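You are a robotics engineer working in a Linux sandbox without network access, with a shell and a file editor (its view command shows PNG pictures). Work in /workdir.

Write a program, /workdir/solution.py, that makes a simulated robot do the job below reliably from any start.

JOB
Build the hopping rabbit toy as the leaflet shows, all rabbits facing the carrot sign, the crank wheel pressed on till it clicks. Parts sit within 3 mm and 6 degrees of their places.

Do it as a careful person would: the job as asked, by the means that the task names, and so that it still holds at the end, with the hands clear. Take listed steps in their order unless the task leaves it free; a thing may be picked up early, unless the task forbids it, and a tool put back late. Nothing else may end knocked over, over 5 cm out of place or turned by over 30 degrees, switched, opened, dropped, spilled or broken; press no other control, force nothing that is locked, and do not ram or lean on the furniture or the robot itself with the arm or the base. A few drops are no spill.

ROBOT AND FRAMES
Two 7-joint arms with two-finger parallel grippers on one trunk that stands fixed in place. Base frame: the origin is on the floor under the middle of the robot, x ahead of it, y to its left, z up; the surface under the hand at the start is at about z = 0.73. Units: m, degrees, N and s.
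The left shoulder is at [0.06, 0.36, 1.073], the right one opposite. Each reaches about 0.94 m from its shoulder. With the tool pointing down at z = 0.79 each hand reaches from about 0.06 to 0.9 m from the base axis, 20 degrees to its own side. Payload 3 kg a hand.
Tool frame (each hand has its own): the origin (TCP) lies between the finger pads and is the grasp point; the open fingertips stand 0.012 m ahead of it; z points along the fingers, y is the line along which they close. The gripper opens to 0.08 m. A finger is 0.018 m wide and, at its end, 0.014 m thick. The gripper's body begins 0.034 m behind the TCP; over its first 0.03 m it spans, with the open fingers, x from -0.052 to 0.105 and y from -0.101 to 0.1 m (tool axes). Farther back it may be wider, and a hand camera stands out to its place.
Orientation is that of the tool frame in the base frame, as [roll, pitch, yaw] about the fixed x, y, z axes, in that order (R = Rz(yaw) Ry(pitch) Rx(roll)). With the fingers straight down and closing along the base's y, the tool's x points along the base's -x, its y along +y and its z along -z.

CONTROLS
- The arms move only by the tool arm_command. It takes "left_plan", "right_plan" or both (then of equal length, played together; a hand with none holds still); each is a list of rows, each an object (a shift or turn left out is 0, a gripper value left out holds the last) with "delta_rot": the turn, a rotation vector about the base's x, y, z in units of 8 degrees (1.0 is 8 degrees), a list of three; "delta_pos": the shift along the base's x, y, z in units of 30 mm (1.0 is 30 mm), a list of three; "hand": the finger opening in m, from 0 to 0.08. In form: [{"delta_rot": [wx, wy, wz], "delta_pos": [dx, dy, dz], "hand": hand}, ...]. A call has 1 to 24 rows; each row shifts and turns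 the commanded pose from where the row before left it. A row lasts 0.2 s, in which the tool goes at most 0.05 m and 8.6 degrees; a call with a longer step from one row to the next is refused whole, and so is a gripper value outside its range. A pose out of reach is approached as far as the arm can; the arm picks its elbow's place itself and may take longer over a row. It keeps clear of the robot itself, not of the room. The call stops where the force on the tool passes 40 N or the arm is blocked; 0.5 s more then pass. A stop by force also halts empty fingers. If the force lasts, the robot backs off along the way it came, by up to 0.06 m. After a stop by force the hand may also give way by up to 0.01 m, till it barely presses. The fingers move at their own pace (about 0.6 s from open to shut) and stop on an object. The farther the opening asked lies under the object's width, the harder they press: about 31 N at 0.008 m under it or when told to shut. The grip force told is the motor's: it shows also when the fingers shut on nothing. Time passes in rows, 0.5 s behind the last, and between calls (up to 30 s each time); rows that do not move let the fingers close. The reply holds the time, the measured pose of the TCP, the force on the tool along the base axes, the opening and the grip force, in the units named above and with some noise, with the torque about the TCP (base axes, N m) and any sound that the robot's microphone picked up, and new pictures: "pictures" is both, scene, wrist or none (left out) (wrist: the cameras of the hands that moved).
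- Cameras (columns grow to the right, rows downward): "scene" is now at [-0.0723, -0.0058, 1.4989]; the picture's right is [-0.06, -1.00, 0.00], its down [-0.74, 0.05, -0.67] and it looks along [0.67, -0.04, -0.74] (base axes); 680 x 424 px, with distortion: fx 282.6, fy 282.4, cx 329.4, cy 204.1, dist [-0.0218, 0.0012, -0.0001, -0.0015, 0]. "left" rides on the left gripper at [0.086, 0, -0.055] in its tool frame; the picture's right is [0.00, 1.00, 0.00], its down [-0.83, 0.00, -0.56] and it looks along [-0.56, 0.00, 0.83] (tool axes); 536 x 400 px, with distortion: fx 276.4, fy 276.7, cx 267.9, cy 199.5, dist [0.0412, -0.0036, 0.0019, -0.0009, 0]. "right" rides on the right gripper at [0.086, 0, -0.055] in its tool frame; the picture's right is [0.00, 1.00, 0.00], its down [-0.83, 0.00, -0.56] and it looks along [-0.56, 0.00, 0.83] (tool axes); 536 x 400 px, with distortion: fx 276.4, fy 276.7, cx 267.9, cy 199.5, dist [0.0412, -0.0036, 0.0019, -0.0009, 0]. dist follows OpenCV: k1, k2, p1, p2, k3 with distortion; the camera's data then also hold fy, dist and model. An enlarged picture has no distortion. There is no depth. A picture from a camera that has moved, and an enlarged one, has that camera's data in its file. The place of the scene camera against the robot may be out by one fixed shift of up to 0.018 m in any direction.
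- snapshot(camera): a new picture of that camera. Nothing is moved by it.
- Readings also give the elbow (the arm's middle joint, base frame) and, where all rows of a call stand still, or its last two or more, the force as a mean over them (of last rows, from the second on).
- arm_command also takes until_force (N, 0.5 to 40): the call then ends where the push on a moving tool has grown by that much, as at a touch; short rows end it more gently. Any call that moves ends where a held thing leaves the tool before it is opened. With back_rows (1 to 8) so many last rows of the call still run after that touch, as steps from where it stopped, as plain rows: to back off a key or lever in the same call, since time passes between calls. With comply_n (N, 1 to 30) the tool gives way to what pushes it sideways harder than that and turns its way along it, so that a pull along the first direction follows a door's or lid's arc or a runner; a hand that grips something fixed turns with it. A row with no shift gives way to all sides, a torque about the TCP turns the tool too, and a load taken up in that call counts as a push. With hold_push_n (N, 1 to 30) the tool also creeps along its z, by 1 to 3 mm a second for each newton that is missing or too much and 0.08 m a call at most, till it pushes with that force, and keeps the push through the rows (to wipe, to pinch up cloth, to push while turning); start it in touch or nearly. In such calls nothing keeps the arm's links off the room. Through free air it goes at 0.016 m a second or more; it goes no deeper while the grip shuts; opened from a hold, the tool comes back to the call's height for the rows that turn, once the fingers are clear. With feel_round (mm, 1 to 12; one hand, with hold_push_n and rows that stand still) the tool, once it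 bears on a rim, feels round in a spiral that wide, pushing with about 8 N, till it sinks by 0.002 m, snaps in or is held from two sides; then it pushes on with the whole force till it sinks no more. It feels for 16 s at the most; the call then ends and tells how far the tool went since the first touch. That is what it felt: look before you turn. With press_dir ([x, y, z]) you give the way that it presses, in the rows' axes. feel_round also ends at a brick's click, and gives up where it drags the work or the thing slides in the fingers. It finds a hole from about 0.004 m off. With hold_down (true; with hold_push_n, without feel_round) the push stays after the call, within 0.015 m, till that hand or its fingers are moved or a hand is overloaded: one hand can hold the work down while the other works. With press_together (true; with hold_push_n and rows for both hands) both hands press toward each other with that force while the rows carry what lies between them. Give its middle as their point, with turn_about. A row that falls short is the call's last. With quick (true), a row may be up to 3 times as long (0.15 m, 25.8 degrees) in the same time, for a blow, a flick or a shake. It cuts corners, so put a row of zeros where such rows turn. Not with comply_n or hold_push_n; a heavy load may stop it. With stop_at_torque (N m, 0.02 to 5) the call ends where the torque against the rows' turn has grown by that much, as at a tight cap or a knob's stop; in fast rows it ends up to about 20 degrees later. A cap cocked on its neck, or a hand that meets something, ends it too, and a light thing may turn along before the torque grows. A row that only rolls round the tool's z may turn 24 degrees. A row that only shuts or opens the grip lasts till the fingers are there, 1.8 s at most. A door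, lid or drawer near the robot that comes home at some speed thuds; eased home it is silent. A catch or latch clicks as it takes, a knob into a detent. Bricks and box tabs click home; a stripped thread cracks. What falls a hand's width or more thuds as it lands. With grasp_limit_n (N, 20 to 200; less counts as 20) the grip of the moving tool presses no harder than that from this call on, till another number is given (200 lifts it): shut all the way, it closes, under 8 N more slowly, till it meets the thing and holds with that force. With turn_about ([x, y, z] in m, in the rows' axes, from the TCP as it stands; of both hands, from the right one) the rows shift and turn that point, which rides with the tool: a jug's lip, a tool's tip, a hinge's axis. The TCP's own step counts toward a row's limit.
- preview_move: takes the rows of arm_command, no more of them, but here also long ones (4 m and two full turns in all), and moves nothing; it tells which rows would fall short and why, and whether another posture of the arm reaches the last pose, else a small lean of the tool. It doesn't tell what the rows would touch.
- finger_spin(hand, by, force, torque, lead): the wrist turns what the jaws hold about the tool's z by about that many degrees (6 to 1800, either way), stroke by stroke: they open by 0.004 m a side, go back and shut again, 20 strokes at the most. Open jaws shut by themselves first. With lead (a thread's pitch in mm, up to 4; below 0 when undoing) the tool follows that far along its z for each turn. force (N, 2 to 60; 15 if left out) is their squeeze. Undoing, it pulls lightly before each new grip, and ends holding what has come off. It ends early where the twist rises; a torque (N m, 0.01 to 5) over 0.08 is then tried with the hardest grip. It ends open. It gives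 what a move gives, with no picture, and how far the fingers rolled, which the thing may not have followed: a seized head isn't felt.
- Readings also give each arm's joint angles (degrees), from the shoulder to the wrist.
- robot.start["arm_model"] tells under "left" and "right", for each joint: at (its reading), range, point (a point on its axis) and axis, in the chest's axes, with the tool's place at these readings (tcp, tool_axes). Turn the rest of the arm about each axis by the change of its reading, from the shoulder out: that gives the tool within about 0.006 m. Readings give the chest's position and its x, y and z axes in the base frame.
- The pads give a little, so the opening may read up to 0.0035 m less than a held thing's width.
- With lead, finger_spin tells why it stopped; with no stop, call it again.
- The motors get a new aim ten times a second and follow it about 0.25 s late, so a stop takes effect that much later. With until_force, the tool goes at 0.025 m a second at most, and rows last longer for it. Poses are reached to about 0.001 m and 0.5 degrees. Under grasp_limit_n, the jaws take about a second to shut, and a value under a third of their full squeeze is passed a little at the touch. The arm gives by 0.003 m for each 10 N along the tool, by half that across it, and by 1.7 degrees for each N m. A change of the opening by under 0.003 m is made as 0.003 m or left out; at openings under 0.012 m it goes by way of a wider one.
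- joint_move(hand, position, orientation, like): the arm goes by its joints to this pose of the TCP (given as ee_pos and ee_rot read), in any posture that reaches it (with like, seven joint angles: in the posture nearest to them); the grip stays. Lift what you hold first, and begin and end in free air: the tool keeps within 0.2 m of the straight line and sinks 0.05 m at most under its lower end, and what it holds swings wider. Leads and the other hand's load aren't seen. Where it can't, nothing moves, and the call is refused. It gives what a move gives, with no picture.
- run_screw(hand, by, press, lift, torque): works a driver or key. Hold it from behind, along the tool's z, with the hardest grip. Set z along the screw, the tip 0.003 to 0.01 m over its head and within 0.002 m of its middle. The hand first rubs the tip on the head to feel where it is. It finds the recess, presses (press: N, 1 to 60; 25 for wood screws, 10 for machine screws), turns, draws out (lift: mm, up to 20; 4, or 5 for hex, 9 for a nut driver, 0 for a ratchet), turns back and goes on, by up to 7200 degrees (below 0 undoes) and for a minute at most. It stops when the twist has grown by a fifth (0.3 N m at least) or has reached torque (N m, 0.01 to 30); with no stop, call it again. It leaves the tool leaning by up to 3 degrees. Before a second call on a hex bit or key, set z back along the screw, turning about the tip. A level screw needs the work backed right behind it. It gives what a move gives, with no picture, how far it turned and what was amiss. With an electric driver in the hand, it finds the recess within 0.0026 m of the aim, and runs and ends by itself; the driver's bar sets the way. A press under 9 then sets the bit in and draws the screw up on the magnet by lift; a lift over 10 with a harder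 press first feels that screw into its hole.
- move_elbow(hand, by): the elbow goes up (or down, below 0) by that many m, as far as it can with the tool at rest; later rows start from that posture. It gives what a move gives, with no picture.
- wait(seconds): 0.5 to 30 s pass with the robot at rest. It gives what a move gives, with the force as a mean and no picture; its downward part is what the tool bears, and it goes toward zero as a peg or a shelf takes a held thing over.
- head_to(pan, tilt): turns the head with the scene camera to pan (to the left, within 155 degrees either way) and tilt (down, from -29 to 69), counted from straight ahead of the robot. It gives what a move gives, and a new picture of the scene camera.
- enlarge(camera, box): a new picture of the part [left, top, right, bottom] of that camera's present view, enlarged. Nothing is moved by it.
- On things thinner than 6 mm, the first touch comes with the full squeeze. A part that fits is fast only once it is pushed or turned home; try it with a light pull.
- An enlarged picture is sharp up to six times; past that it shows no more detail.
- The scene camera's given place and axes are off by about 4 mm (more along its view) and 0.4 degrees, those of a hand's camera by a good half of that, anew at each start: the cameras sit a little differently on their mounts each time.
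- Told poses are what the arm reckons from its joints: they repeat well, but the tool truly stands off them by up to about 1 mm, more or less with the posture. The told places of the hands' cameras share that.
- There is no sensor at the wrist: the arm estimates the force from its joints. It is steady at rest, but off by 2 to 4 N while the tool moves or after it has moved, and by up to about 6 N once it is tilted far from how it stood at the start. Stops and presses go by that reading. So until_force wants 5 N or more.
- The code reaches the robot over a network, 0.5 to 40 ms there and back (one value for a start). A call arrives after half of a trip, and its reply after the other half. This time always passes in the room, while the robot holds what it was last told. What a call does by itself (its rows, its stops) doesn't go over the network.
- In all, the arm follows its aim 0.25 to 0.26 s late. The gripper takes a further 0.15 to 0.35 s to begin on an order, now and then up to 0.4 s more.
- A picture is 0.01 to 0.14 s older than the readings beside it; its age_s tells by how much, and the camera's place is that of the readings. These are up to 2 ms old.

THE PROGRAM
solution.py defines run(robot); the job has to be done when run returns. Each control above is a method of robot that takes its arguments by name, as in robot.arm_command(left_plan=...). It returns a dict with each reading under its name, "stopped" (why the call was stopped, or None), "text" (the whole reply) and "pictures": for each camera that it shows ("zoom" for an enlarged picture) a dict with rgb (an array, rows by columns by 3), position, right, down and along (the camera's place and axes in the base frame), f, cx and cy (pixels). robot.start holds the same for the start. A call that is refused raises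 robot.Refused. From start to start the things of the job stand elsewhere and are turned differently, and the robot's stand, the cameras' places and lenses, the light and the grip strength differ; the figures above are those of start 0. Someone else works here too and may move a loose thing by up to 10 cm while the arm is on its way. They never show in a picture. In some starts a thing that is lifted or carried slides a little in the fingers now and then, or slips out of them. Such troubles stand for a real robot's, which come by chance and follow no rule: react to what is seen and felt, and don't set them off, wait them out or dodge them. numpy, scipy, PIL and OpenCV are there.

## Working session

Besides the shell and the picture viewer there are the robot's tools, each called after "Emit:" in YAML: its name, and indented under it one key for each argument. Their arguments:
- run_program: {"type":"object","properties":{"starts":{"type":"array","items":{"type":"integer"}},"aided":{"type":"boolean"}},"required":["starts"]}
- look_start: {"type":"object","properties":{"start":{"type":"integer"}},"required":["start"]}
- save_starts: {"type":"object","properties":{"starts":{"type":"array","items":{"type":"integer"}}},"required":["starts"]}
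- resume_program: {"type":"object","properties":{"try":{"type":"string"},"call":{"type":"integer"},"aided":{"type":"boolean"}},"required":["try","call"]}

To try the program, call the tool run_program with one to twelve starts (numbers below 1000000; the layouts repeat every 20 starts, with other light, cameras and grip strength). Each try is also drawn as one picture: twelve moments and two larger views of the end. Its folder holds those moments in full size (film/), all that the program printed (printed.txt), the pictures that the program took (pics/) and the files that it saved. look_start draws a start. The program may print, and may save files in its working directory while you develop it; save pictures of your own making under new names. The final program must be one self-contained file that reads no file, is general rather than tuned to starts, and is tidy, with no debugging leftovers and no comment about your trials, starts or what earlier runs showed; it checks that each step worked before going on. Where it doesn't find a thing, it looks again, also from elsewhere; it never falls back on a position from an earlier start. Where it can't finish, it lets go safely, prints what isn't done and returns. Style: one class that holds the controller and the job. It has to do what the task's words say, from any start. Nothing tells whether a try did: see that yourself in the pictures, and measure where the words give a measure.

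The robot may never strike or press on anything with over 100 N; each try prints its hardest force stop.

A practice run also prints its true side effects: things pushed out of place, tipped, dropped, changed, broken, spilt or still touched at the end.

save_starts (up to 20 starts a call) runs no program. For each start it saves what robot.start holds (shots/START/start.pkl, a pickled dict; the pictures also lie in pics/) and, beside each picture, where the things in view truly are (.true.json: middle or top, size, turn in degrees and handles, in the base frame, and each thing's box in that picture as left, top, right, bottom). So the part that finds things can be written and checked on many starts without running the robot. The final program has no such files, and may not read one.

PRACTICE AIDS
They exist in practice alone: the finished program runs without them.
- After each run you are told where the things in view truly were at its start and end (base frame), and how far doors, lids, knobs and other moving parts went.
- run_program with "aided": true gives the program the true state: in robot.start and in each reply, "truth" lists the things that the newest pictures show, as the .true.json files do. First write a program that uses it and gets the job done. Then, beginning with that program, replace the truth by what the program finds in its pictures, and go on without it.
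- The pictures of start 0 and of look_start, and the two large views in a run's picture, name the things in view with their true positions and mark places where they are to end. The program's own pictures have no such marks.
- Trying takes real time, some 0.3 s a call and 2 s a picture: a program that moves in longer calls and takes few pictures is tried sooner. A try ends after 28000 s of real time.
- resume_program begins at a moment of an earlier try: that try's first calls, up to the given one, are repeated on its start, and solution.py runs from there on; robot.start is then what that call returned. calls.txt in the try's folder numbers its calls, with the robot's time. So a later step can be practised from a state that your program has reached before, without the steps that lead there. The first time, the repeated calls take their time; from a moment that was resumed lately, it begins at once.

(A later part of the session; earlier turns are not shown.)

```bash
cd /workdir && cat mk.sh && wc -l src/*.py && ls runs | tail -20
```

```text
#!/bin/bash
# mk.sh final | mk.sh 'python settings' [extra file]
cd /workdir
if [ "$1" = final ]; then cat src/*.py > solution.py; else cat src/*.py dev/hook.py $2 > solution.py; echo "$1" >> solution.py; fi
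python -c "import ast;ast.parse(open('solution.py').read())"
  248 src/10_geom.py
  135 src/20_kit.py
  298 src/30_vision.py
  901 src/40_job.py
 1582 total
039_start2
039_start4
039_start5
040_start0
040_start2
040_start4
041_start22
041_start41
041_start43
041_start44
041_start45
041_start46
041_start51
041_start52
042_start0
042_start1
042_start13
042_start2
042_start4
042_start5
```

```bash
cd /workdir && cat src/10_geom.py src/20_kit.py
```

```text
"""Builds the hopping rabbit toy.

Every part is known by its shape. Its pose is found by fitting the shape's edges to
the cameras' pictures, in its holder, in the fingers and on the toy.

Lengths are in mm and angles in degrees. A pose is a 4 x 4 matrix. The axes of the mat,
the toy and each upright part are: x away from the reader, y to the left, z up.
"""
from collections import namedtuple
from contextlib import suppress
from itertools import islice, product

import cv2
import numpy as np
from numpy.linalg import inv as inverse
from scipy.ndimage import gaussian_filter1d
from scipy.spatial.transform import Rotation


# ---------------------------------------------------------------- poses

def shift(x=0.0, y=0.0, z=0.0):
    pose = np.eye(4)
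    pose[:3, 3] = x, y, z
    return pose


def turn(x=0.0, y=0.0, z=0.0):
    """The turn by this rotation vector."""
    pose = np.eye(4)
    pose[:3, :3] = Rotation.from_rotvec([x, y, z], degrees=True).as_matrix()
    return pose


def step(six):
    return shift(*six[:3]) @ turn(*six[3:])


def rotation_vector(matrix):
    return Rotation.from_matrix(matrix[:3, :3]).as_rotvec(degrees=True)


def offset(pose, origin):
    """Shift and turn of a pose in the axes of another, as six numbers."""
    relative = inverse(origin) @ pose
    return np.r_[relative[:3, 3], rotation_vector(relative)]


def carry(pose, points):
    return points @ pose[:3, :3].T + pose[:3, 3]


def unit(vectors):
    return vectors / np.maximum(np.linalg.norm(vectors, axis=-1, keepdims=True), 1e-9)


def heading(pose):
    return np.degrees(np.arctan2(pose[1, 0] - pose[0, 1], pose[0, 0] + pose[1, 1]))


def tilt(pose):
    return np.degrees(np.arccos(np.clip(pose[2, 2], -1, 1)))


def levelled(pose):
    return shift(*pose[:3, 3]) @ turn(z=heading(pose))


def squared(pose):
    """The pose, made exactly upright if it nearly is."""
    return levelled(pose) if tilt(pose) < 4 else pose


def raised(pose, height):
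    return shift(z=height) @ pose


def aimed(yaw, lean=0.0):
    """A tool that points down, leaning away from its camera, which at yaw 0 is on the robot's side."""
    return turn(z=yaw) @ turn(y=-lean) @ np.diag([-1.0, 1.0, -1.0, 1.0])


def backed(tool, way):
    """The tool moved up in the plane of its pads."""
    return shift(*way * unit([0, 0, 1] - tool[2, 1] * tool[:3, 1])) @ tool


def rows_between(start, goal, pace, angle):
    """Even rows of an arm's plan, none longer than the pace or the angle."""
    way, spin = goal[:3, 3] - start[:3, 3], rotation_vector(goal @ inverse(start))
    count = int(max(1, np.ceil(np.linalg.norm(way) / pace), np.ceil(np.linalg.norm(spin) / angle)))
    return [{"delta_pos": list(way / count / 30), "delta_rot": list(spin / count / 8)}] * count


# ---------------------------------------------------------------- shapes

Prism = namedtuple("Prism", "rings low high frame taper centre radius")
Shape = namedtuple("Shape", "prisms ends normals sharp corners")

ALONG_Z = np.eye(4)
ALONG_Y = np.array([[-1.0, 0, 0, 0], [0, 0, 1, 0], [0, 1, 0, 0], [0, 0, 0, 1]])
ALONG_X = np.array([[0.0, 0, 1, 0], [1, 0, 0, 0], [0, 1, 0, 0], [0, 0, 0, 1]])


def rectangle(width, height, u=0.0, v=0.0):
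    return np.array([[-1, -1], [1, -1], [1, 1], [-1, 1]]) * [width / 2, height / 2] + [u, v]


def circle(radius, u=0.0, v=0.0, sides=32):
    angles = np.arange(sides) * 2 * np.pi / sides
    return radius * np.c_[np.cos(angles), np.sin(angles)] + [u, v]


def rounded(width, height, radius):
    arcs = np.radians(np.arange(4)[:, None] * 90 + 180 + np.linspace(0, 90, 5))
    middles = rectangle(width - 2 * radius, height - 2 * radius)[:, None]
    return (middles + radius * np.stack([np.cos(arcs), np.sin(arcs)], -1)).reshape(-1, 2)


def mirrored(right_half):
    half = np.array(right_half, float)
    return np.vstack([half, half[half[:, 0] > 0][::-1] * [-1, 1]])


def prism(outline, low, high, frame=ALONG_Z, holes=(), taper=(1.0, 1.0)):
    """An anticlockwise outline drawn out from low to high along the frame's z."""
    outline = np.array(outline, float)
    middle = (outline.min(0) + outline.max(0)) / 2
    radius = np.hypot(np.linalg.norm(outline - middle, axis=1).max(), (high - low) / 2)
    centre = carry(frame, np.r_[middle, (low + high) / 2])
    return Prism([outline] + [hole[::-1] for hole in holes], low, high, frame, taper, centre, radius)


def block(x, y, z):
    return prism(rectangle(x[1] - x[0], y[1] - y[0], np.mean(x), np.mean(y)), *z)


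def prism_edges(body):
    """Each edge as its ends, the normals of its two faces, and whether it is a crease."""
    edges = []
    up = np.array([0.0, 0.0, 1.0])
    for index, ring in enumerate(body.rings):
        middle = ring.mean(0)
        low, high = (np.c_[middle + (ring - middle) * (1 if index else scale), np.full(len(ring), z)]
                     for scale, z in zip(body.taper, (body.low, body.high)))
        sides = unit(np.cross(np.roll(low, -1, 0) - low, high - low))
        for i, side in enumerate(sides):
            j = (i + 1) % len(ring)
            edges.append((low[i], low[j], -up, -up if index else side, True))
            edges.append((high[i], high[j], up, up if index else side, True))
            if index == 0:
                edges.append((low[i], high[i], sides[i - 1], side, sides[i - 1] @ side < 0.87))
    spin = body.frame[:3, :3]
    return [(carry(body.frame, np.array([a, b])), np.array([spin @ m, spin @ n]), crease)
            for a, b, m, n, crease in edges]


def shape(*prisms, lines=None):
    """Prisms as one rigid thing; with lines, these stand for its edges."""
    if lines is None:
        edges = [edge for body in prisms for edge in prism_edges(body)]
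    else:
        edges = [(np.array(line, float), np.zeros((2, 3)), True) for line in lines]
    ends, normals, sharp = (np.array(column) for column in zip(*edges))
    return Shape(prisms, ends, normals, sharp, np.unique(ends.reshape(-1, 3).round(2), axis=0))


def joined(*placed):
    """The (shape, pose) pairs as one shape."""
    prisms = [body._replace(frame=pose @ body.frame, centre=carry(pose, body.centre))
              for thing, pose in placed for body in thing.prisms]
    return Shape(prisms, np.vstack([carry(pose, thing.ends) for thing, pose in placed]),
                 np.vstack([thing.normals @ pose[:3, :3].T for thing, pose in placed]),
                 np.concatenate([thing.sharp for thing, _ in placed]),
                 np.vstack([carry(pose, thing.corners) for thing, pose in placed]))


def hidden_by(body, points, eye):
    """Which of the points the prism hides from the eye (all in the prism's frame)."""
    ray = eye - points
    rise = np.where(np.abs(ray[:, 2]) < 1e-9, 1e-9, ray[:, 2])
    caps = np.sort((np.array([[body.low], [body.high]]) - points[:, 2]) / rise, axis=0)
    enter, leave = np.maximum(caps[0], 0.3 / np.linalg.norm(ray, axis=1)), np.minimum(caps[1], 1.0)
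    start = (points + ray * enter[:, None])[:, None, :2]
    run = (ray * (leave - enter)[:, None])[:, None, :2] + [1e-5, 1.7e-5]
    middle = body.rings[0].mean(0)
    rings = [middle + (body.rings[0] - middle) * min(body.taper)] + body.rings[1:]
    corner = np.vstack(rings)
    side = np.vstack([np.roll(ring, -1, 0) for ring in rings]) - corner
    gap = corner - start
    cross = run[..., 0] * side[:, 1] - run[..., 1] * side[:, 0]
    cross = np.where(np.abs(cross) < 1e-12, 1e-12, cross)
    on_ray = (gap[..., 0] * side[:, 1] - gap[..., 1] * side[:, 0]) / cross
    on_side = (gap[..., 0] * run[..., 1] - gap[..., 1] * run[..., 0]) / cross
    crossing = (on_ray > 0) & (on_side >= 0) & (on_side < 1)
    return (leave > enter) & ((crossing & (on_ray < 1)).any(1) | (crossing.sum(1) % 2 == 1))


def in_sight(points, eye, scene):
    """Which points the eye, or each its own eye, sees past the scene's (shape, pose) pairs."""
    seen = np.ones(len(points), bool)
    eye = np.broadcast_to(eye, points.shape)
    ray, reach = unit(points - eye), np.linalg.norm(points - eye, axis=1)
    for thing, pose in scene:
        for body in thing.prisms:
            centre = carry(pose, body.centre) - eye
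            aside = centre - ray * np.clip((ray * centre).sum(1), 0, reach)[:, None]
            near = seen & ((aside * aside).sum(1) < body.radius ** 2)
            if near.any():
                back = inverse(pose @ body.frame)
                seen[near] = ~hidden_by(body, carry(back, points[near]), carry(back, eye[near]))
    return seen


def collide(one, other):
    """Whether an edge of either scene runs into a solid of the other."""
    for edges, solids in ((one, other), (other, one)):
        ends = np.vstack([carry(pose, thing.ends) for thing, pose in edges])
        if not in_sight(ends[:, 0], ends[:, 1], solids).all():
            return True
    return False


def resting(thing, pose, height):
    """The pose, moved up or down till the thing's lowest corner is at this height."""
    return raised(pose, height - carry(pose, thing.corners)[:, 2].min())


def bounding_ball(thing):
    middle = (thing.corners.min(0) + thing.corners.max(0)) / 2
    return middle, np.linalg.norm(thing.corners - middle, axis=1).max()


def tipped(thing, pose):
    """The pose, and the same turned somewhat about the thing's middle."""
    middle, _ = bounding_ball(thing)
    return [pose @ shift(*middle) @ turn(*angle * axis) @ shift(*-middle)
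            for axis in np.eye(3) for angle in (0, 7, -7, 14, -14, 21, -21, 30, -30)]


def lying(thing, rests, spot, eye):
    """The poses in which the thing may lie in front of this spot, as the eye sees it."""
    middle, radius = bounding_ball(thing)
    back = (eye - spot) / (eye - spot)[2]
    poses = [resting(thing, turn(z=yaw) @ turn(*rest) @ shift(*-middle), 0)
             for rest in rests for yaw in range(0, 360, 10 if radius < 40 else 5)]
    return [shift(*spot + back * [1, 1, 0] * carry(pose, middle)[2]) @ pose for pose in poses]

# ---------------------------------------------------------------- the kit

WALL_Y = 100.0
CAM_Y = (66.0, 12.0, -42.0)
CARROT_Y = -82.0
CAM_RADIUS = 20.0
CAM_CENTRES = ((0.0, -7.0), (6.06, 3.5), (-6.06, 3.5))

PLINTH = shape(prism(rounded(100, 250, 6), 0, 18, holes=[rectangle(44.5, 5.5, 0, y) for y in (WALL_Y, -WALL_Y)]))
WALL = shape(prism(mirrored([
    (19.5, 0), (22, 3.5), (22, 11), (40, 11), (40, 51), (29, 93), (23, 93), (23, 104.5), (20.5, 108),
    (13.5, 108), (11, 104.5), (11, 93), (7.8, 93), (4.35, 89), (4.35, 45)]), -2.5, 2.5, ALONG_Y))
SHAFT = shape(
    prism(circle(4), -126.4, -124, ALONG_Y, taper=(0.62, 1)),
    prism(circle(4), -124, 111, ALONG_Y),
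    prism(circle(4), 111, 112, ALONG_Y, taper=(1, 0.74)),
    prism(circle(8), 88, 94.1, ALONG_Y),
    prism(circle(8), 94.1, 96.4, ALONG_Y, taper=(1, 0.74)),
    prism(circle(8), -94.1, -88, ALONG_Y),
    prism(circle(8), -96.4, -94.1, ALONG_Y, taper=(0.74, 1)),
    *[prism(circle(CAM_RADIUS, -x, z), y - 7.2, y + 7.2, ALONG_Y) for y, (x, z) in zip(CAM_Y, CAM_CENTRES)])
CRANK = shape(
    prism(circle(22, sides=48), -0.8, 0, ALONG_Y, holes=[circle(4.8)], taper=(1, 0.962)),
    prism(circle(22, sides=48), -16.3, -0.8, ALONG_Y),
    prism(circle(22, sides=48), -17.1, -16.3, ALONG_Y, taper=(0.962, 1)),
    prism(circle(5, 0, -14), -39, -17.1, ALONG_Y))
DECK = shape(prism(rounded(58, 228, 4.3), 0, 10, holes=(
    [rectangle(12.6, 5.6, x, y) for x in (17, -17) for y in (WALL_Y, -WALL_Y)]
    + [rectangle(16.4, 16.4, 0, y) for y in CAM_Y] + [rectangle(5.4, 10.4, 0, CARROT_Y)])))
GUIDE = shape(
    prism(rectangle(16, 16), 0, 2.5, taper=(13 / 16, 1)),
    prism(rectangle(16, 16), 2.5, 14),
    prism(rectangle(22, 22), 14, 26, holes=[rectangle(11.4, 11.4)]))
RABBIT = shape(
    prism(rectangle(8, 8), 0, 1.6, taper=(0.63, 1)),
    prism(rectangle(8, 8), 1.6, 70),
    prism([(-15.5, 62), (9.5, 62), (12.1, 63.4), (15.6, 66.4), (19, 65.5), (22.3, 66.8), (23.8, 70.1),
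           (22.6, 73.6), (19, 74.9), (18.2, 80.5), (13.8, 85.7), (8.1, 88.8), (-1.6, 89.2), (-2.5, 94.3),
           (0.8, 100.6), (2.9, 107.6), (2.8, 112.1), (0.1, 113.7), (-3.2, 110.5), (-6.3, 105.1), (-8, 111.4),
           (-10.4, 114.3), (-13.1, 111.3), (-13.8, 104.6), (-12.9, 96.2), (-17.7, 94.6), (-21.5, 90.9),
           (-22.7, 86.9), (-21, 82.7), (-16.9, 80.2), (-12.4, 79.8), (-13.1, 74.1), (-11.4, 68.4),
           (-15.6, 67.8), (-17.9, 66.5), (-18, 63.6)], -2.5, 2.5, ALONG_X))
CARROT = shape(prism(mirrored([
    (3.5, 0), (4.8, 2.5), (4.8, 13), (6.5, 13), (10.5, 43), (8, 51), (4, 51), (11, 69), (4, 64), (0, 74)]), -2.5, 2.5, ALONG_X))
MAT = shape(block((-160, 160), (-350, 350), (-20, 0)))
HOLDERS = shape(
    *[block((48, 92), (y + side - 3, y + side + 3), (0, 14)) for y in (190, 245) for side in (5.9, -5.9)],
    *[prism(rectangle(22.8, 22.8, -70, y), 0, 26, holes=[rectangle(8.8, 8.8, -70, y)]) for y in (170, 242, 314)],
    *[prism(rectangle(31, 31, -70, y), 0, 8, holes=[rectangle(17, 17, -70, y)]) for y in (-185, -240, -295)],
    *[block((-56, -34), (y - 4, y + 4), (0, 26)) for y in (104, -104)],
    *[block((x - 3.1, x + 3.1), (y - 4, y + 4), (26, 34)) for x in (-52.8, -37.2) for y in (104, -104)],
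    *[block((x - 3, x + 3), (-302, -278), (0, 14)) for x in (64.1, 75.9)],
    *[block((-151, -93), (y - 5, y + 5), (0, 10)) for y in (62, -62)],
    *[block((x - 3, x + 3), (-207.5, -189.5), (0, 6)) for x in (51, 89)])

BOARD = joined((MAT, np.eye(4)), (HOLDERS, np.eye(4)))
TABLE_Z = -20.0
TABLE_AND_LEAFLET = shape(block((-300, 500), (-900, 900), (-60, TABLE_Z)), block((195, 400), (-400, 400), (TABLE_Z, 260)))

# A grip is the usual way to take an upright part; a pinch is a pair of faces to take it by from any side.
Grip = namedtuple("Grip", "side point yaw leans")
Pinch = namedtuple("Pinch", "point yaw width")
# within: how well it must be lined up along x and y; sunk: how deep it stands in its holder;
# twins: turns about z that leave it the same; rests: turns after which it lies on a flat top, the steadiest first.
Kind = namedtuple("Kind", "shape form width within sunk twins rests grips pinches")
WALLS = Kind(WALL, "flat", 5, (0.6, 0.15), 14, (0, 180), [(90, 0, 0), (0, 90, 0), (0, 0, 0)],
             [Grip("left", (-17, 0, 79), 0, (0, 15)), Grip("right", (-17, 0, 79), 0, (0, 35))],
             [Pinch((0, 0, 100), 90, 46), Pinch((-17, 0, 79), 0, 5), Pinch((-30, 0, 45), 0, 5)])
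SHAFTS = Kind(SHAFT, "round", 8, (0.6, 0.6), 8, (0,), [(0, roll, 0) for roll in (0, 90, 180, 270)],
              [Grip("left", (0, 39, 0), -90, (0, 0)), Grip("right", (0, -65, 0), 90, (0, 0))],
              [Pinch((0, y, 0), 90, 8) for y in (39, -15, -65)])
CRANKS = Kind(CRANK, "round", 43, None, 0, (0,), [(0, 0, 0), (-90, 0, 0), (125, 0, 0)],
              [Grip("right", (0, -11, -4), -90, (-15, -15))], [Pinch((0, -8.5, 0), 90, 43)])
DECKS = Kind(DECK, "solid", 58, (0.6, 0.15), 0, (0,), [(0, 0, 0), (0, 180, 0), (0, 90, 0)],
             [Grip("left", (0, 22, 5), -90, (0, 0)), Grip("right", (0, -22, 5), 90, (0, 0))],
             [Pinch((0, y, 5), 90, 58) for y in (22, -22)])
GUIDES = Kind(GUIDE, "solid", 22, (0.4, 0.4), 8, (0, 90, 180, 270), [(0, 0, 0), (90, 0, 0), (180, 0, 0)],
              [Grip(side, (0, 0, 24), 0, (0, 30)) for side in ("right", "left")], [Pinch((0, 0, 21), 0, 22)])
RABBITS = Kind(RABBIT, "flat", 5, (0.4, 0.4), 26, (0,), [(0, 90, 0), (0, -90, 0), (100, 0, 0), (-100, 0, 0)],
               [Grip("left", (0, -2, 83), -90, (15, 45))],
               [Pinch((0, -5.4, 106), 0, 16.7), Pinch((0, -2, 83), 90, 5), Pinch((0, 0, 45), 0, 8)])
CARROTS = Kind(CARROT, "flat", 5, (0.15, 0.6), 14, (0, 180), [(0, 90, 0), (85, 0, 0), (0, 0, 0)],
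               [Grip("right", (0, 0, 44), 90, (30, 40))], [Pinch((0, 0, 43), 0, 21), Pinch((0, 0, 44), 90, 5)])

# home: on the mat; seat: on the plinth; depth: how far it goes into its parent.
Part = namedtuple("Part", "kind home seat parent depth")
PARTS = {
    "right wall": Part(WALLS, (70, 190, 0), (0, -WALL_Y, 7), "plinth", 11),
    "left wall": Part(WALLS, (70, 245, 0), (0, WALL_Y, 7), "plinth", 11),
    "cam shaft": Part(SHAFTS, (-45, 0, 30), (0, 0, 56), "plinth", 52),
    "crank wheel": Part(CRANKS, (70, -189.5, 22), (0, -112, 56), "cam shaft", 14),
    "deck": Part(DECKS, (-122, 0, 10), (0, 0, 100), "plinth", 15),
    "left guide": Part(GUIDES, (-70, -185, 0), (0, CAM_Y[0], 96), "deck", 14),
    "middle guide": Part(GUIDES, (-70, -240, 0), (0, CAM_Y[1], 96), "deck", 14),
    "right guide": Part(GUIDES, (-70, -295, 0), (0, CAM_Y[2], 96), "deck", 14),
    "yellow rabbit": Part(RABBITS, (-70, 314, 0), (0, CAM_Y[2], 69), "right guide", 53),
    "pink rabbit": Part(RABBITS, (-70, 242, 0), (0, CAM_Y[1], 69), "middle guide", 53),
    "white rabbit": Part(RABBITS, (-70, 170, 0), (0, CAM_Y[0], 69), "left guide", 53),
    "carrot sign": Part(CARROTS, (70, -290, 0), (0, CARROT_Y, 97), "deck", 13),
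}
SHAPES = {"mat": BOARD, "plinth": PLINTH, **{name: part.kind.shape for name, part in PARTS.items()}}
HOMES = {"mat": (0, 0, 0), "plinth": (60, 0, 0), **{name: part.home for name, part in PARTS.items()}}
KIT = joined((MAT, np.eye(4)), *[(SHAPES[name], shift(*HOMES[name])) for name in ("plinth", *PARTS)])


# ---------------------------------------------------------------- the hand

GROOVE = 3.7
HAND = shape(block((-24, 24), (-102, 102), (-100, -33)), block((-53, -24), (-19, 19), (-80, -37)),
             block((24, 92), (-19, 19), (-88, -63)),
             prism([(-73, -64), (-92, -51), (-112, -75), (-92, -89)], -19, 19, ALONG_Y),
             prism(circle(50, sides=8), -280, -100))
WRIST = shape(block((-55, 55), (-55, 55), (-55, 55)))
HAND_UNDERSIDE = np.array(
    [(x, y, -34) for x in (-22, 22) for y in range(-100, 101, 25)]
    + [(x, y, z) for x, z in ((-52, -38), (74, -64), (92, -52), (111, -75)) for y in (-18, 18)], float)


def fingers(gap):
    side_view = np.array([(0, 10.7), (0, -5.8), (7.5, -5.8), (8, -36), (36, -36), (16, -5), (15.5, 10.7)])
    finger = shape(prism(side_view + [gap / 2, 0], -10, 10, ALONG_X))
    return joined((finger, np.eye(4)), (finger, turn(z=180)))


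def pad_edges(gap):
    """The edges of the black pads that the hand's camera sees best."""
    one = np.array([[(9, 9.75, -5.24), (9, 9.75, 9.96)], [(9, 1, 9.96), (9, 9.5, 9.96)],
                    [(-8.8, 1, -5.24), (-8.8, 6, -5.24)]]) + [0, gap / 2, 0]
    return shape(lines=np.vstack([one, one * [1, -1, 1]]))


def cube(centre, half):
    return centre + half * (np.indices((2, 2, 2)).reshape(3, -1).T * 2 - 1)
```

```bash
cd /workdir && cat src/30_vision.py
```

```text
# ---------------------------------------------------------------- pictures

View = namedtuple("View", "image camera focal centre dist scene")
Fit = namedtuple("Fit", "pose match")
# How far a thing may be off: the spread of its shifts and turns, the spans from which its edges are
# drawn in, and the shift and the turn within a plane over which it is sought if it is not there.
Leeway = namedtuple("Leeway", "spread spans reach angle plane", defaults=(0, 0, ALONG_Z))
FOUND, SURE = 0.6, 0.85


def told_camera(picture):
    camera = shift(*np.multiply(picture["position"], 1000))
    axes = np.stack([picture["right"], picture["down"], picture["along"]], 1)
    camera[:3, :3] = Rotation.from_matrix(axes).as_matrix()
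    return camera


def as_view(picture, camera, scene=()):
    focal = np.array([picture["f"], picture.get("fy", picture["f"])])
    centre = np.array([picture["cx"], picture["cy"]]) - 0.5
    return View(picture["rgb"].astype(np.float32), camera, focal, centre, picture.get("dist", np.zeros(5)), scene)


def project(view, points):
    """Pixel coordinates and depths of points given in the base frame."""
    local = (points - view.camera[:3, 3]) @ view.camera[:3, :3]
    depth = np.maximum(local[..., 2], 1e-3)
    x, y = np.clip(local[..., 0] / depth, -2, 2), np.clip(local[..., 1] / depth, -2, 2)
    k1, k2, p1, p2, k3 = view.dist
    r = x * x + y * y
    bulge = 1 + r * (k1 + r * (k2 + r * k3))
    bent = np.stack([x * bulge + 2 * p1 * x * y + p2 * (r + 2 * x * x),
                     y * bulge + p1 * (r + 2 * y * y) + 2 * p2 * x * y], -1)
    return bent * view.focal + view.centre, local[..., 2]


def in_frame(view, pixels, margin):
    height, width = view.image.shape[:2]
    return ((pixels > margin) & (pixels < np.array([width, height]) - 1 - margin)).all(-1)


def box_around(view, points, margin=16, least=0.2):
    """The part of the picture to enlarge for these points, or None if that gains nothing."""
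    size = np.array(view.image.shape[1::-1])
    pixels = project(view, points)[0]
    low, high = np.maximum(pixels.min(0) - margin, 0), np.minimum(pixels.max(0) + margin, size)
    share = max(((high - low) / size).max(), least)
    if share > 0.85 or (high <= low).any():
        return None
    corner = np.clip((low + high - share * size) / 2, 0, size - share * size)
    return [int(value) for value in np.r_[corner, corner + share * size]]


def sample(image, pixels):
    flat = pixels.reshape(len(pixels), -1, 2).astype(np.float32)
    values = cv2.remap(image, flat, None, cv2.INTER_LINEAR, borderMode=cv2.BORDER_REPLICATE)
    return values.reshape(*pixels.shape[:-1], -1)


def colour_at(view, points):
    return sample(view.image, project(view, points)[0])


def edge_points(thing, pose, view, others=(), spacing=7.0):
    """Points on the thing's visible edges (in its frame), and the edges' normals in the picture."""
    eye = view.camera[:3, 3]
    sight = unit(carry(inverse(pose), eye) - thing.ends.mean(1))
    facing = np.einsum("efk,ek->ef", thing.normals, sight)
    front = facing >= 0
    drawn = (front[:, 0] != front[:, 1]) | (thing.sharp & (facing.min(1) >= 0))
    ends = thing.ends[drawn]
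    pixels, depth = project(view, carry(pose, ends))
    length = np.linalg.norm(pixels[:, 1] - pixels[:, 0], axis=1) * (depth.max(1) > 10)
    total = np.r_[0, np.cumsum(np.minimum(length, 4000))]
    marks = np.arange(spacing / 2, total[-1], spacing)
    edge = np.searchsorted(total, marks) - 1
    part = (marks - total[edge]) / np.diff(total)[edge]
    run = ends[edge, 1] - ends[edge, 0]
    points = ends[edge, 0] + run * part[:, None]
    pixels, depth = project(view, carry(pose, points))
    keep = in_frame(view, pixels, 4) & (depth > 20)
    keep[keep] = in_sight(carry(pose, points[keep]), eye, [(thing, pose), *others, *view.scene])
    tangent = unit(project(view, carry(pose, points[keep] + 0.05 * unit(run[keep])))[0] - pixels[keep])
    return points[keep], tangent[:, ::-1] * [1, -1]


def edges_near(view, pixels, normals, span):
    """Along each normal the four best steps in colour: their distances and strengths."""
    across = np.arange(-span - 3, span + 3.1, 0.5)
    along = np.linspace(-3, 3, 5)
    tangents = normals[:, ::-1] * [-1, 1]
    grid = (pixels[:, None, None] + across[:, None, None] * normals[:, None, None]
            + along[:, None] * tangents[:, None, None])
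    slope = gaussian_filter1d(sample(view.image, grid).mean(2), 1.6, axis=1, order=1)
    strength = 2 * np.linalg.norm(slope, axis=2)
    before, here, after = strength[:, :-2], strength[:, 1:-1], strength[:, 2:]
    peaks = np.where((here > before) & (here >= after) & (here > 2.5), here, 0)
    place = across[1:-1] + 0.25 * (before - after) / np.minimum(before - 2 * here + after, -1e-6)
    best = np.argsort(-peaks / (1 + (across[1:-1] / span) ** 2), axis=1)[:, :4]
    return np.take_along_axis(place, best, 1), np.take_along_axis(peaks, best, 1)


def pixel_slopes(view, pose, points, normals):
    """How far the points move along their normals for a small shift and turn of the pose."""
    to_camera = inverse(view.camera) @ pose
    local = carry(to_camera, points)
    flat = normals * view.focal / local[:, 2:]
    push = np.c_[flat, -(flat * local[:, :2]).sum(1) / local[:, 2]] @ to_camera[:3, :3]
    return np.c_[push, np.radians(np.cross(points, push))]


def best_change(slopes, place, trust, reach, stiffness, away):
    """The small change of pose that puts most points on an edge, out of many starting guesses."""
    likely = inverse((slopes.T / reach ** 2) @ slopes * 12 / len(reach) + stiffness)
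    changes = np.random.default_rng(0).standard_normal((32, 6)) @ np.linalg.cholesky(likely).T
    changes[0] = 0
    products = (slopes[:, :, None] * slopes[:, None]).reshape(-1, 36)
    for share in np.geomspace(0.3, 0.08, 8):
        scale = np.maximum(reach * share, 0.7)
        closeness = 1 / (1 + ((place - (changes @ slopes.T)[..., None]) / scale[:, None]) ** 2)
        pull = trust * closeness ** 2
        weight = pull.max(2) / (4 * scale ** 2)
        target = place[np.arange(len(place)), pull.argmax(2)]
        score = (trust * closeness).max(2).sum(1) / 4 - ((changes + away) @ stiffness * (changes + away)).sum(1)
        changes = np.linalg.solve((weight @ products).reshape(-1, 6, 6) + stiffness,
                                  ((weight * target) @ slopes - stiffness @ away)[..., None])[..., 0]
    return changes[score.argmax()]


def fit(thing, guess, views, spread, others=(), spans=(2.5, 0.8), prior=None):
    """Draws the thing's edges onto those in the views, from up to the spans away.

    The spread tells how far the pose may be from the prior, in the prior's shifts and turns.
    """
    prior = guess if prior is None else prior
    pose, match = guess, 0.0
    stiffness = np.diag(np.asarray(spread, float) ** -2.0)
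    for span in spans:
        rows = []
        for view in views:
            points, normals = edge_points(thing, pose, view, others)
            if len(points):
                pixels, depth = project(view, carry(pose, points))
                reach = float(np.clip(span * view.focal[0] / np.median(depth), 2, 30))
                place, strength = edges_near(view, pixels, normals, reach)
                rows.append((pixel_slopes(view, pose, points, normals), place, strength, np.full(len(points), reach)))
        if not rows:
            return Fit(guess, 0.0)
        slopes, place, strength, reach = (np.concatenate(column) for column in zip(*rows))
        change = best_change(slopes, place, strength / (strength + 6), reach, stiffness, offset(pose, prior))
        pose = pose @ step(change)
        miss = np.abs(place - (slopes @ change)[:, None])
        match = ((miss < 1.2) & (strength > 0)).any(1).sum() / (len(miss) + 5)
    return Fit(pose, match)


def edge_field(image, faint=0.15):
    """Per pixel, the edge's normal as a doubled angle, of length 1 where the edge is plain."""
    light = cv2.GaussianBlur(np.sqrt(image + 10), (0, 0), 0.8)
    across, down = (cv2.Sobel(light, cv2.CV_32F, *order, scale=1 / 8) for order in ((1, 0), (0, 1)))
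    parts = np.dstack([(across ** 2 - down ** 2).sum(2), (2 * across * down).sum(2), (across ** 2 + down ** 2).sum(2)])
    parts = cv2.GaussianBlur(parts, (0, 0), 0.8)
    return cv2.GaussianBlur(parts[..., :2] / (parts[..., 2:] + faint), (0, 0), 0.8)


def unclaimed(view, known, margin):
    """A mask of the pixels that lie farther than the margin from the edges of the known (shape, pose) pairs."""
    mask = np.ones(view.image.shape[:2], np.float32)
    for thing, pose in known:
        for pixel in project(view, carry(pose, edge_points(thing, pose, view, known, margin)[0]))[0]:
            cv2.circle(mask, pixel.round().astype(int), margin, 0, -1)
    return mask


def odd_edges(view, known):
    """The edge field without fine lines and without the edges of known things."""
    return edge_field(cv2.medianBlur(view.image, 5), 0.05) * unclaimed(view, known, 2)[..., None]


def coarse(view, point, grain):
    """The view scaled down till a pixel covers about the grain at this point."""
    size = np.array(view.image.shape[1::-1])
    small = (size * min(np.linalg.norm(point - view.camera[:3, 3]) / grain / view.focal[0], 1)).round().astype(int)
    return view._replace(image=cv2.resize(view.image, tuple(small), interpolation=cv2.INTER_AREA),
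                         focal=view.focal * small / size, centre=(view.centre + 0.5) * small / size - 0.5)


def search(thing, guesses, view, reach, others=(), count=3, grain=1.0, plane=np.eye(4), known=()):
    """The poses whose edges best meet the picture's, from the guesses shifted along the plane's x and y.

    The grain is the size of the smallest detail to go by. The edges of known things do not count.
    """
    centre = carry(guesses[0], thing.corners.mean(0))
    view = coarse(view, centre, grain)
    field = np.pad(odd_edges(view, known) if known else edge_field(view.image), ((1, 1), (1, 1), (0, 0)))
    pitch = 2.0 * np.linalg.norm(centre - view.camera[:3, 3]) / view.focal[0]
    line = np.arange(-(reach // pitch), reach // pitch + 1) * pitch
    shifts = np.stack(np.meshgrid(line, line), -1).reshape(-1, 2) @ plane[:3, :2].T
    found = []
    for guess in guesses:
        points, normals = edge_points(thing, guess, view, others, spacing=2.0)
        if len(points) < 12:
            continue
        some = np.unique(np.linspace(0, len(points) - 1, 100).astype(int))
        points, (across, down) = carry(guess, points[some]), normals[some].T
        seen = sample(field, project(view, points + shifts[:, None])[0] + 1)
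        score = (seen[..., 0] @ (across ** 2 - down ** 2) + seen[..., 1] @ (2 * across * down)) / (len(points) + 10)
        grid = score.reshape(len(line), -1).astype(np.float32)
        peaks = np.flatnonzero(grid == cv2.dilate(grid, np.ones((5, 5))))
        found += [(score[i], shift(*shifts[i]) @ guess) for i in peaks[np.argsort(-score[peaks])[:count]]]
    best = []
    for _, pose in sorted(found, key=lambda entry: -entry[0]):
        if len(best) < count and all(apart(thing, pose, other) > 2 * pitch for other in best):
            best.append(pose)
    return best


def evidence(thing, poses, view, known):
    """For each pose, the share of the thing's edges that the picture shows and that no known thing accounts for."""
    view = coarse(view, carry(poses[0], thing.corners.mean(0)), 0.4)
    view = view._replace(image=cv2.medianBlur(view.image, 5))
    mask, shares = unclaimed(view, known, 3), np.zeros(len(poses))
    for index, pose in enumerate(poses):
        points, normals = edge_points(thing, pose, view, known, 4.0)
        if len(points):
            pixels = project(view, carry(pose, points))[0]
            place, strength = edges_near(view, pixels, normals, 3)
            shown = ((np.abs(place[:, 0]) < 1) & (strength[:, 0] > 0)) @ sample(mask, pixels)[:, 0]
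            whole = len(edge_points(thing, pose, view._replace(scene=()), (), 4.0)[0])
            shares[index] = shown / (0.7 * len(points) + 0.3 * whole + 15)
    return shares


def apart(thing, one, other):
    """How far the thing's corners are at most between two poses."""
    return np.linalg.norm(carry(one - other, thing.corners), axis=1).max()


def best_fit(thing, guesses, views, spread, others, spans):
    fits = [fit(thing, guess, views, spread, others, spans) for guess in guesses]
    return max(fits, key=lambda found: found.match, default=Fit(None, 0.0))


def find(thing, guess, views, others, leeway):
    """Fits the thing; where it is not plainly at the guess, seeks it in the first view."""
    spread, spans, reach, angle, plane = leeway
    found = fit(thing, guess, views, spread, others, spans)
    if reach and found.match < SURE:
        grain = max(reach / 50, 1.0)
        steps = int(np.radians(angle) * np.abs(thing.corners @ plane[:3, :2]).max() / (3 * grain)) + 1
        guesses = [guess @ turn(*spin * plane[:3, 2]) for spin in np.linspace(-angle, angle, 2 * steps + 1)]
        guesses = search(thing, guesses, views[0], reach, others, grain=grain, plane=guess @ plane)
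        sought = best_fit(thing, guesses, views, spread, others, spans)
        if sought.match > found.match + 0.05:
            return sought
    return found


def odd_spots(view, mat, scene, size, count=4):
    """Points of the scene, on or beside the mat, around which the picture has edges that the scene does not account for."""
    odd = np.linalg.norm(odd_edges(view, scene), axis=2)
    cell, eye = 2.0, view.camera[:3, 3]
    x, y = np.mgrid[-190:190:cell, -600:600:cell]
    ground = carry(mat, np.dstack([x, y, 0 * x]))
    pixels = project(view, ground)[0]
    clear = in_frame(view, pixels, 4) & in_sight(ground.reshape(-1, 3), eye, view.scene).reshape(x.shape)
    heat = sample(odd, pixels)[..., 0] * cv2.erode(clear.astype(np.uint8), np.ones((11, 11)))
    heat = cv2.GaussianBlur(heat, (0, 0), size / cell / 2.5)
    peaks = (heat == cv2.dilate(heat, np.ones((15, 15)))) & (heat > 0.01)
    spots = []
    for point in ground[peaks][np.argsort(-heat[peaks])[:count]]:
        ray = eye + (point - eye) * np.linspace(0.3, 1.2, 300)[:, None]
        spots.append(ray[in_sight(ray, eye, scene).argmin()])
    return spots


def find_mat(view, height):
    """The rough pose of the green mat, with the brown plinth on its far half, and how well it agrees."""
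    cell, origin = 10.0, np.array([-100.0, -1000.0])
    rows, columns = np.mgrid[:160, :200]
    pixels = project(view, np.dstack([origin[0] + rows * cell, origin[1] + columns * cell, 0 * rows + height]))[0]
    red, green, _ = np.moveaxis(sample(view.image, pixels), 2, 0)
    tint = np.where(in_frame(view, pixels, 0), (green - red) / (green + red + 10), np.nan)
    tint = np.nan_to_num(np.clip((tint - np.nanmedian(tint)) / 0.08 - 1, -1, 1), nan=-0.5).astype(np.float32)
    best = -np.inf, None
    ahead, aside = np.mgrid[-45:46, -45:46] * cell
    for yaw in range(-180, 180, 3):
        x, y = np.moveaxis(np.dstack([ahead, aside]) @ turn(z=yaw)[:2, :2], 2, 0)
        mat, rim = (abs(x) < 160) & (abs(y) < 350), (abs(x) < 200) & (abs(y) < 390)
        plinth = (abs(x - 70) < 50) & (abs(y) < 125)
        pattern = (2.0 * mat - rim - 2.0 * plinth).astype(np.float32)
        score = cv2.matchTemplate(tint, pattern, cv2.TM_CCORR) / rim.sum()
        place = np.unravel_index(score.argmax(), score.shape)
        if score[place] > best[0]:
            best = score[place], shift(*(origin + (np.array(place) + 45) * cell), height) @ turn(z=yaw)
    return best[::-1]
```

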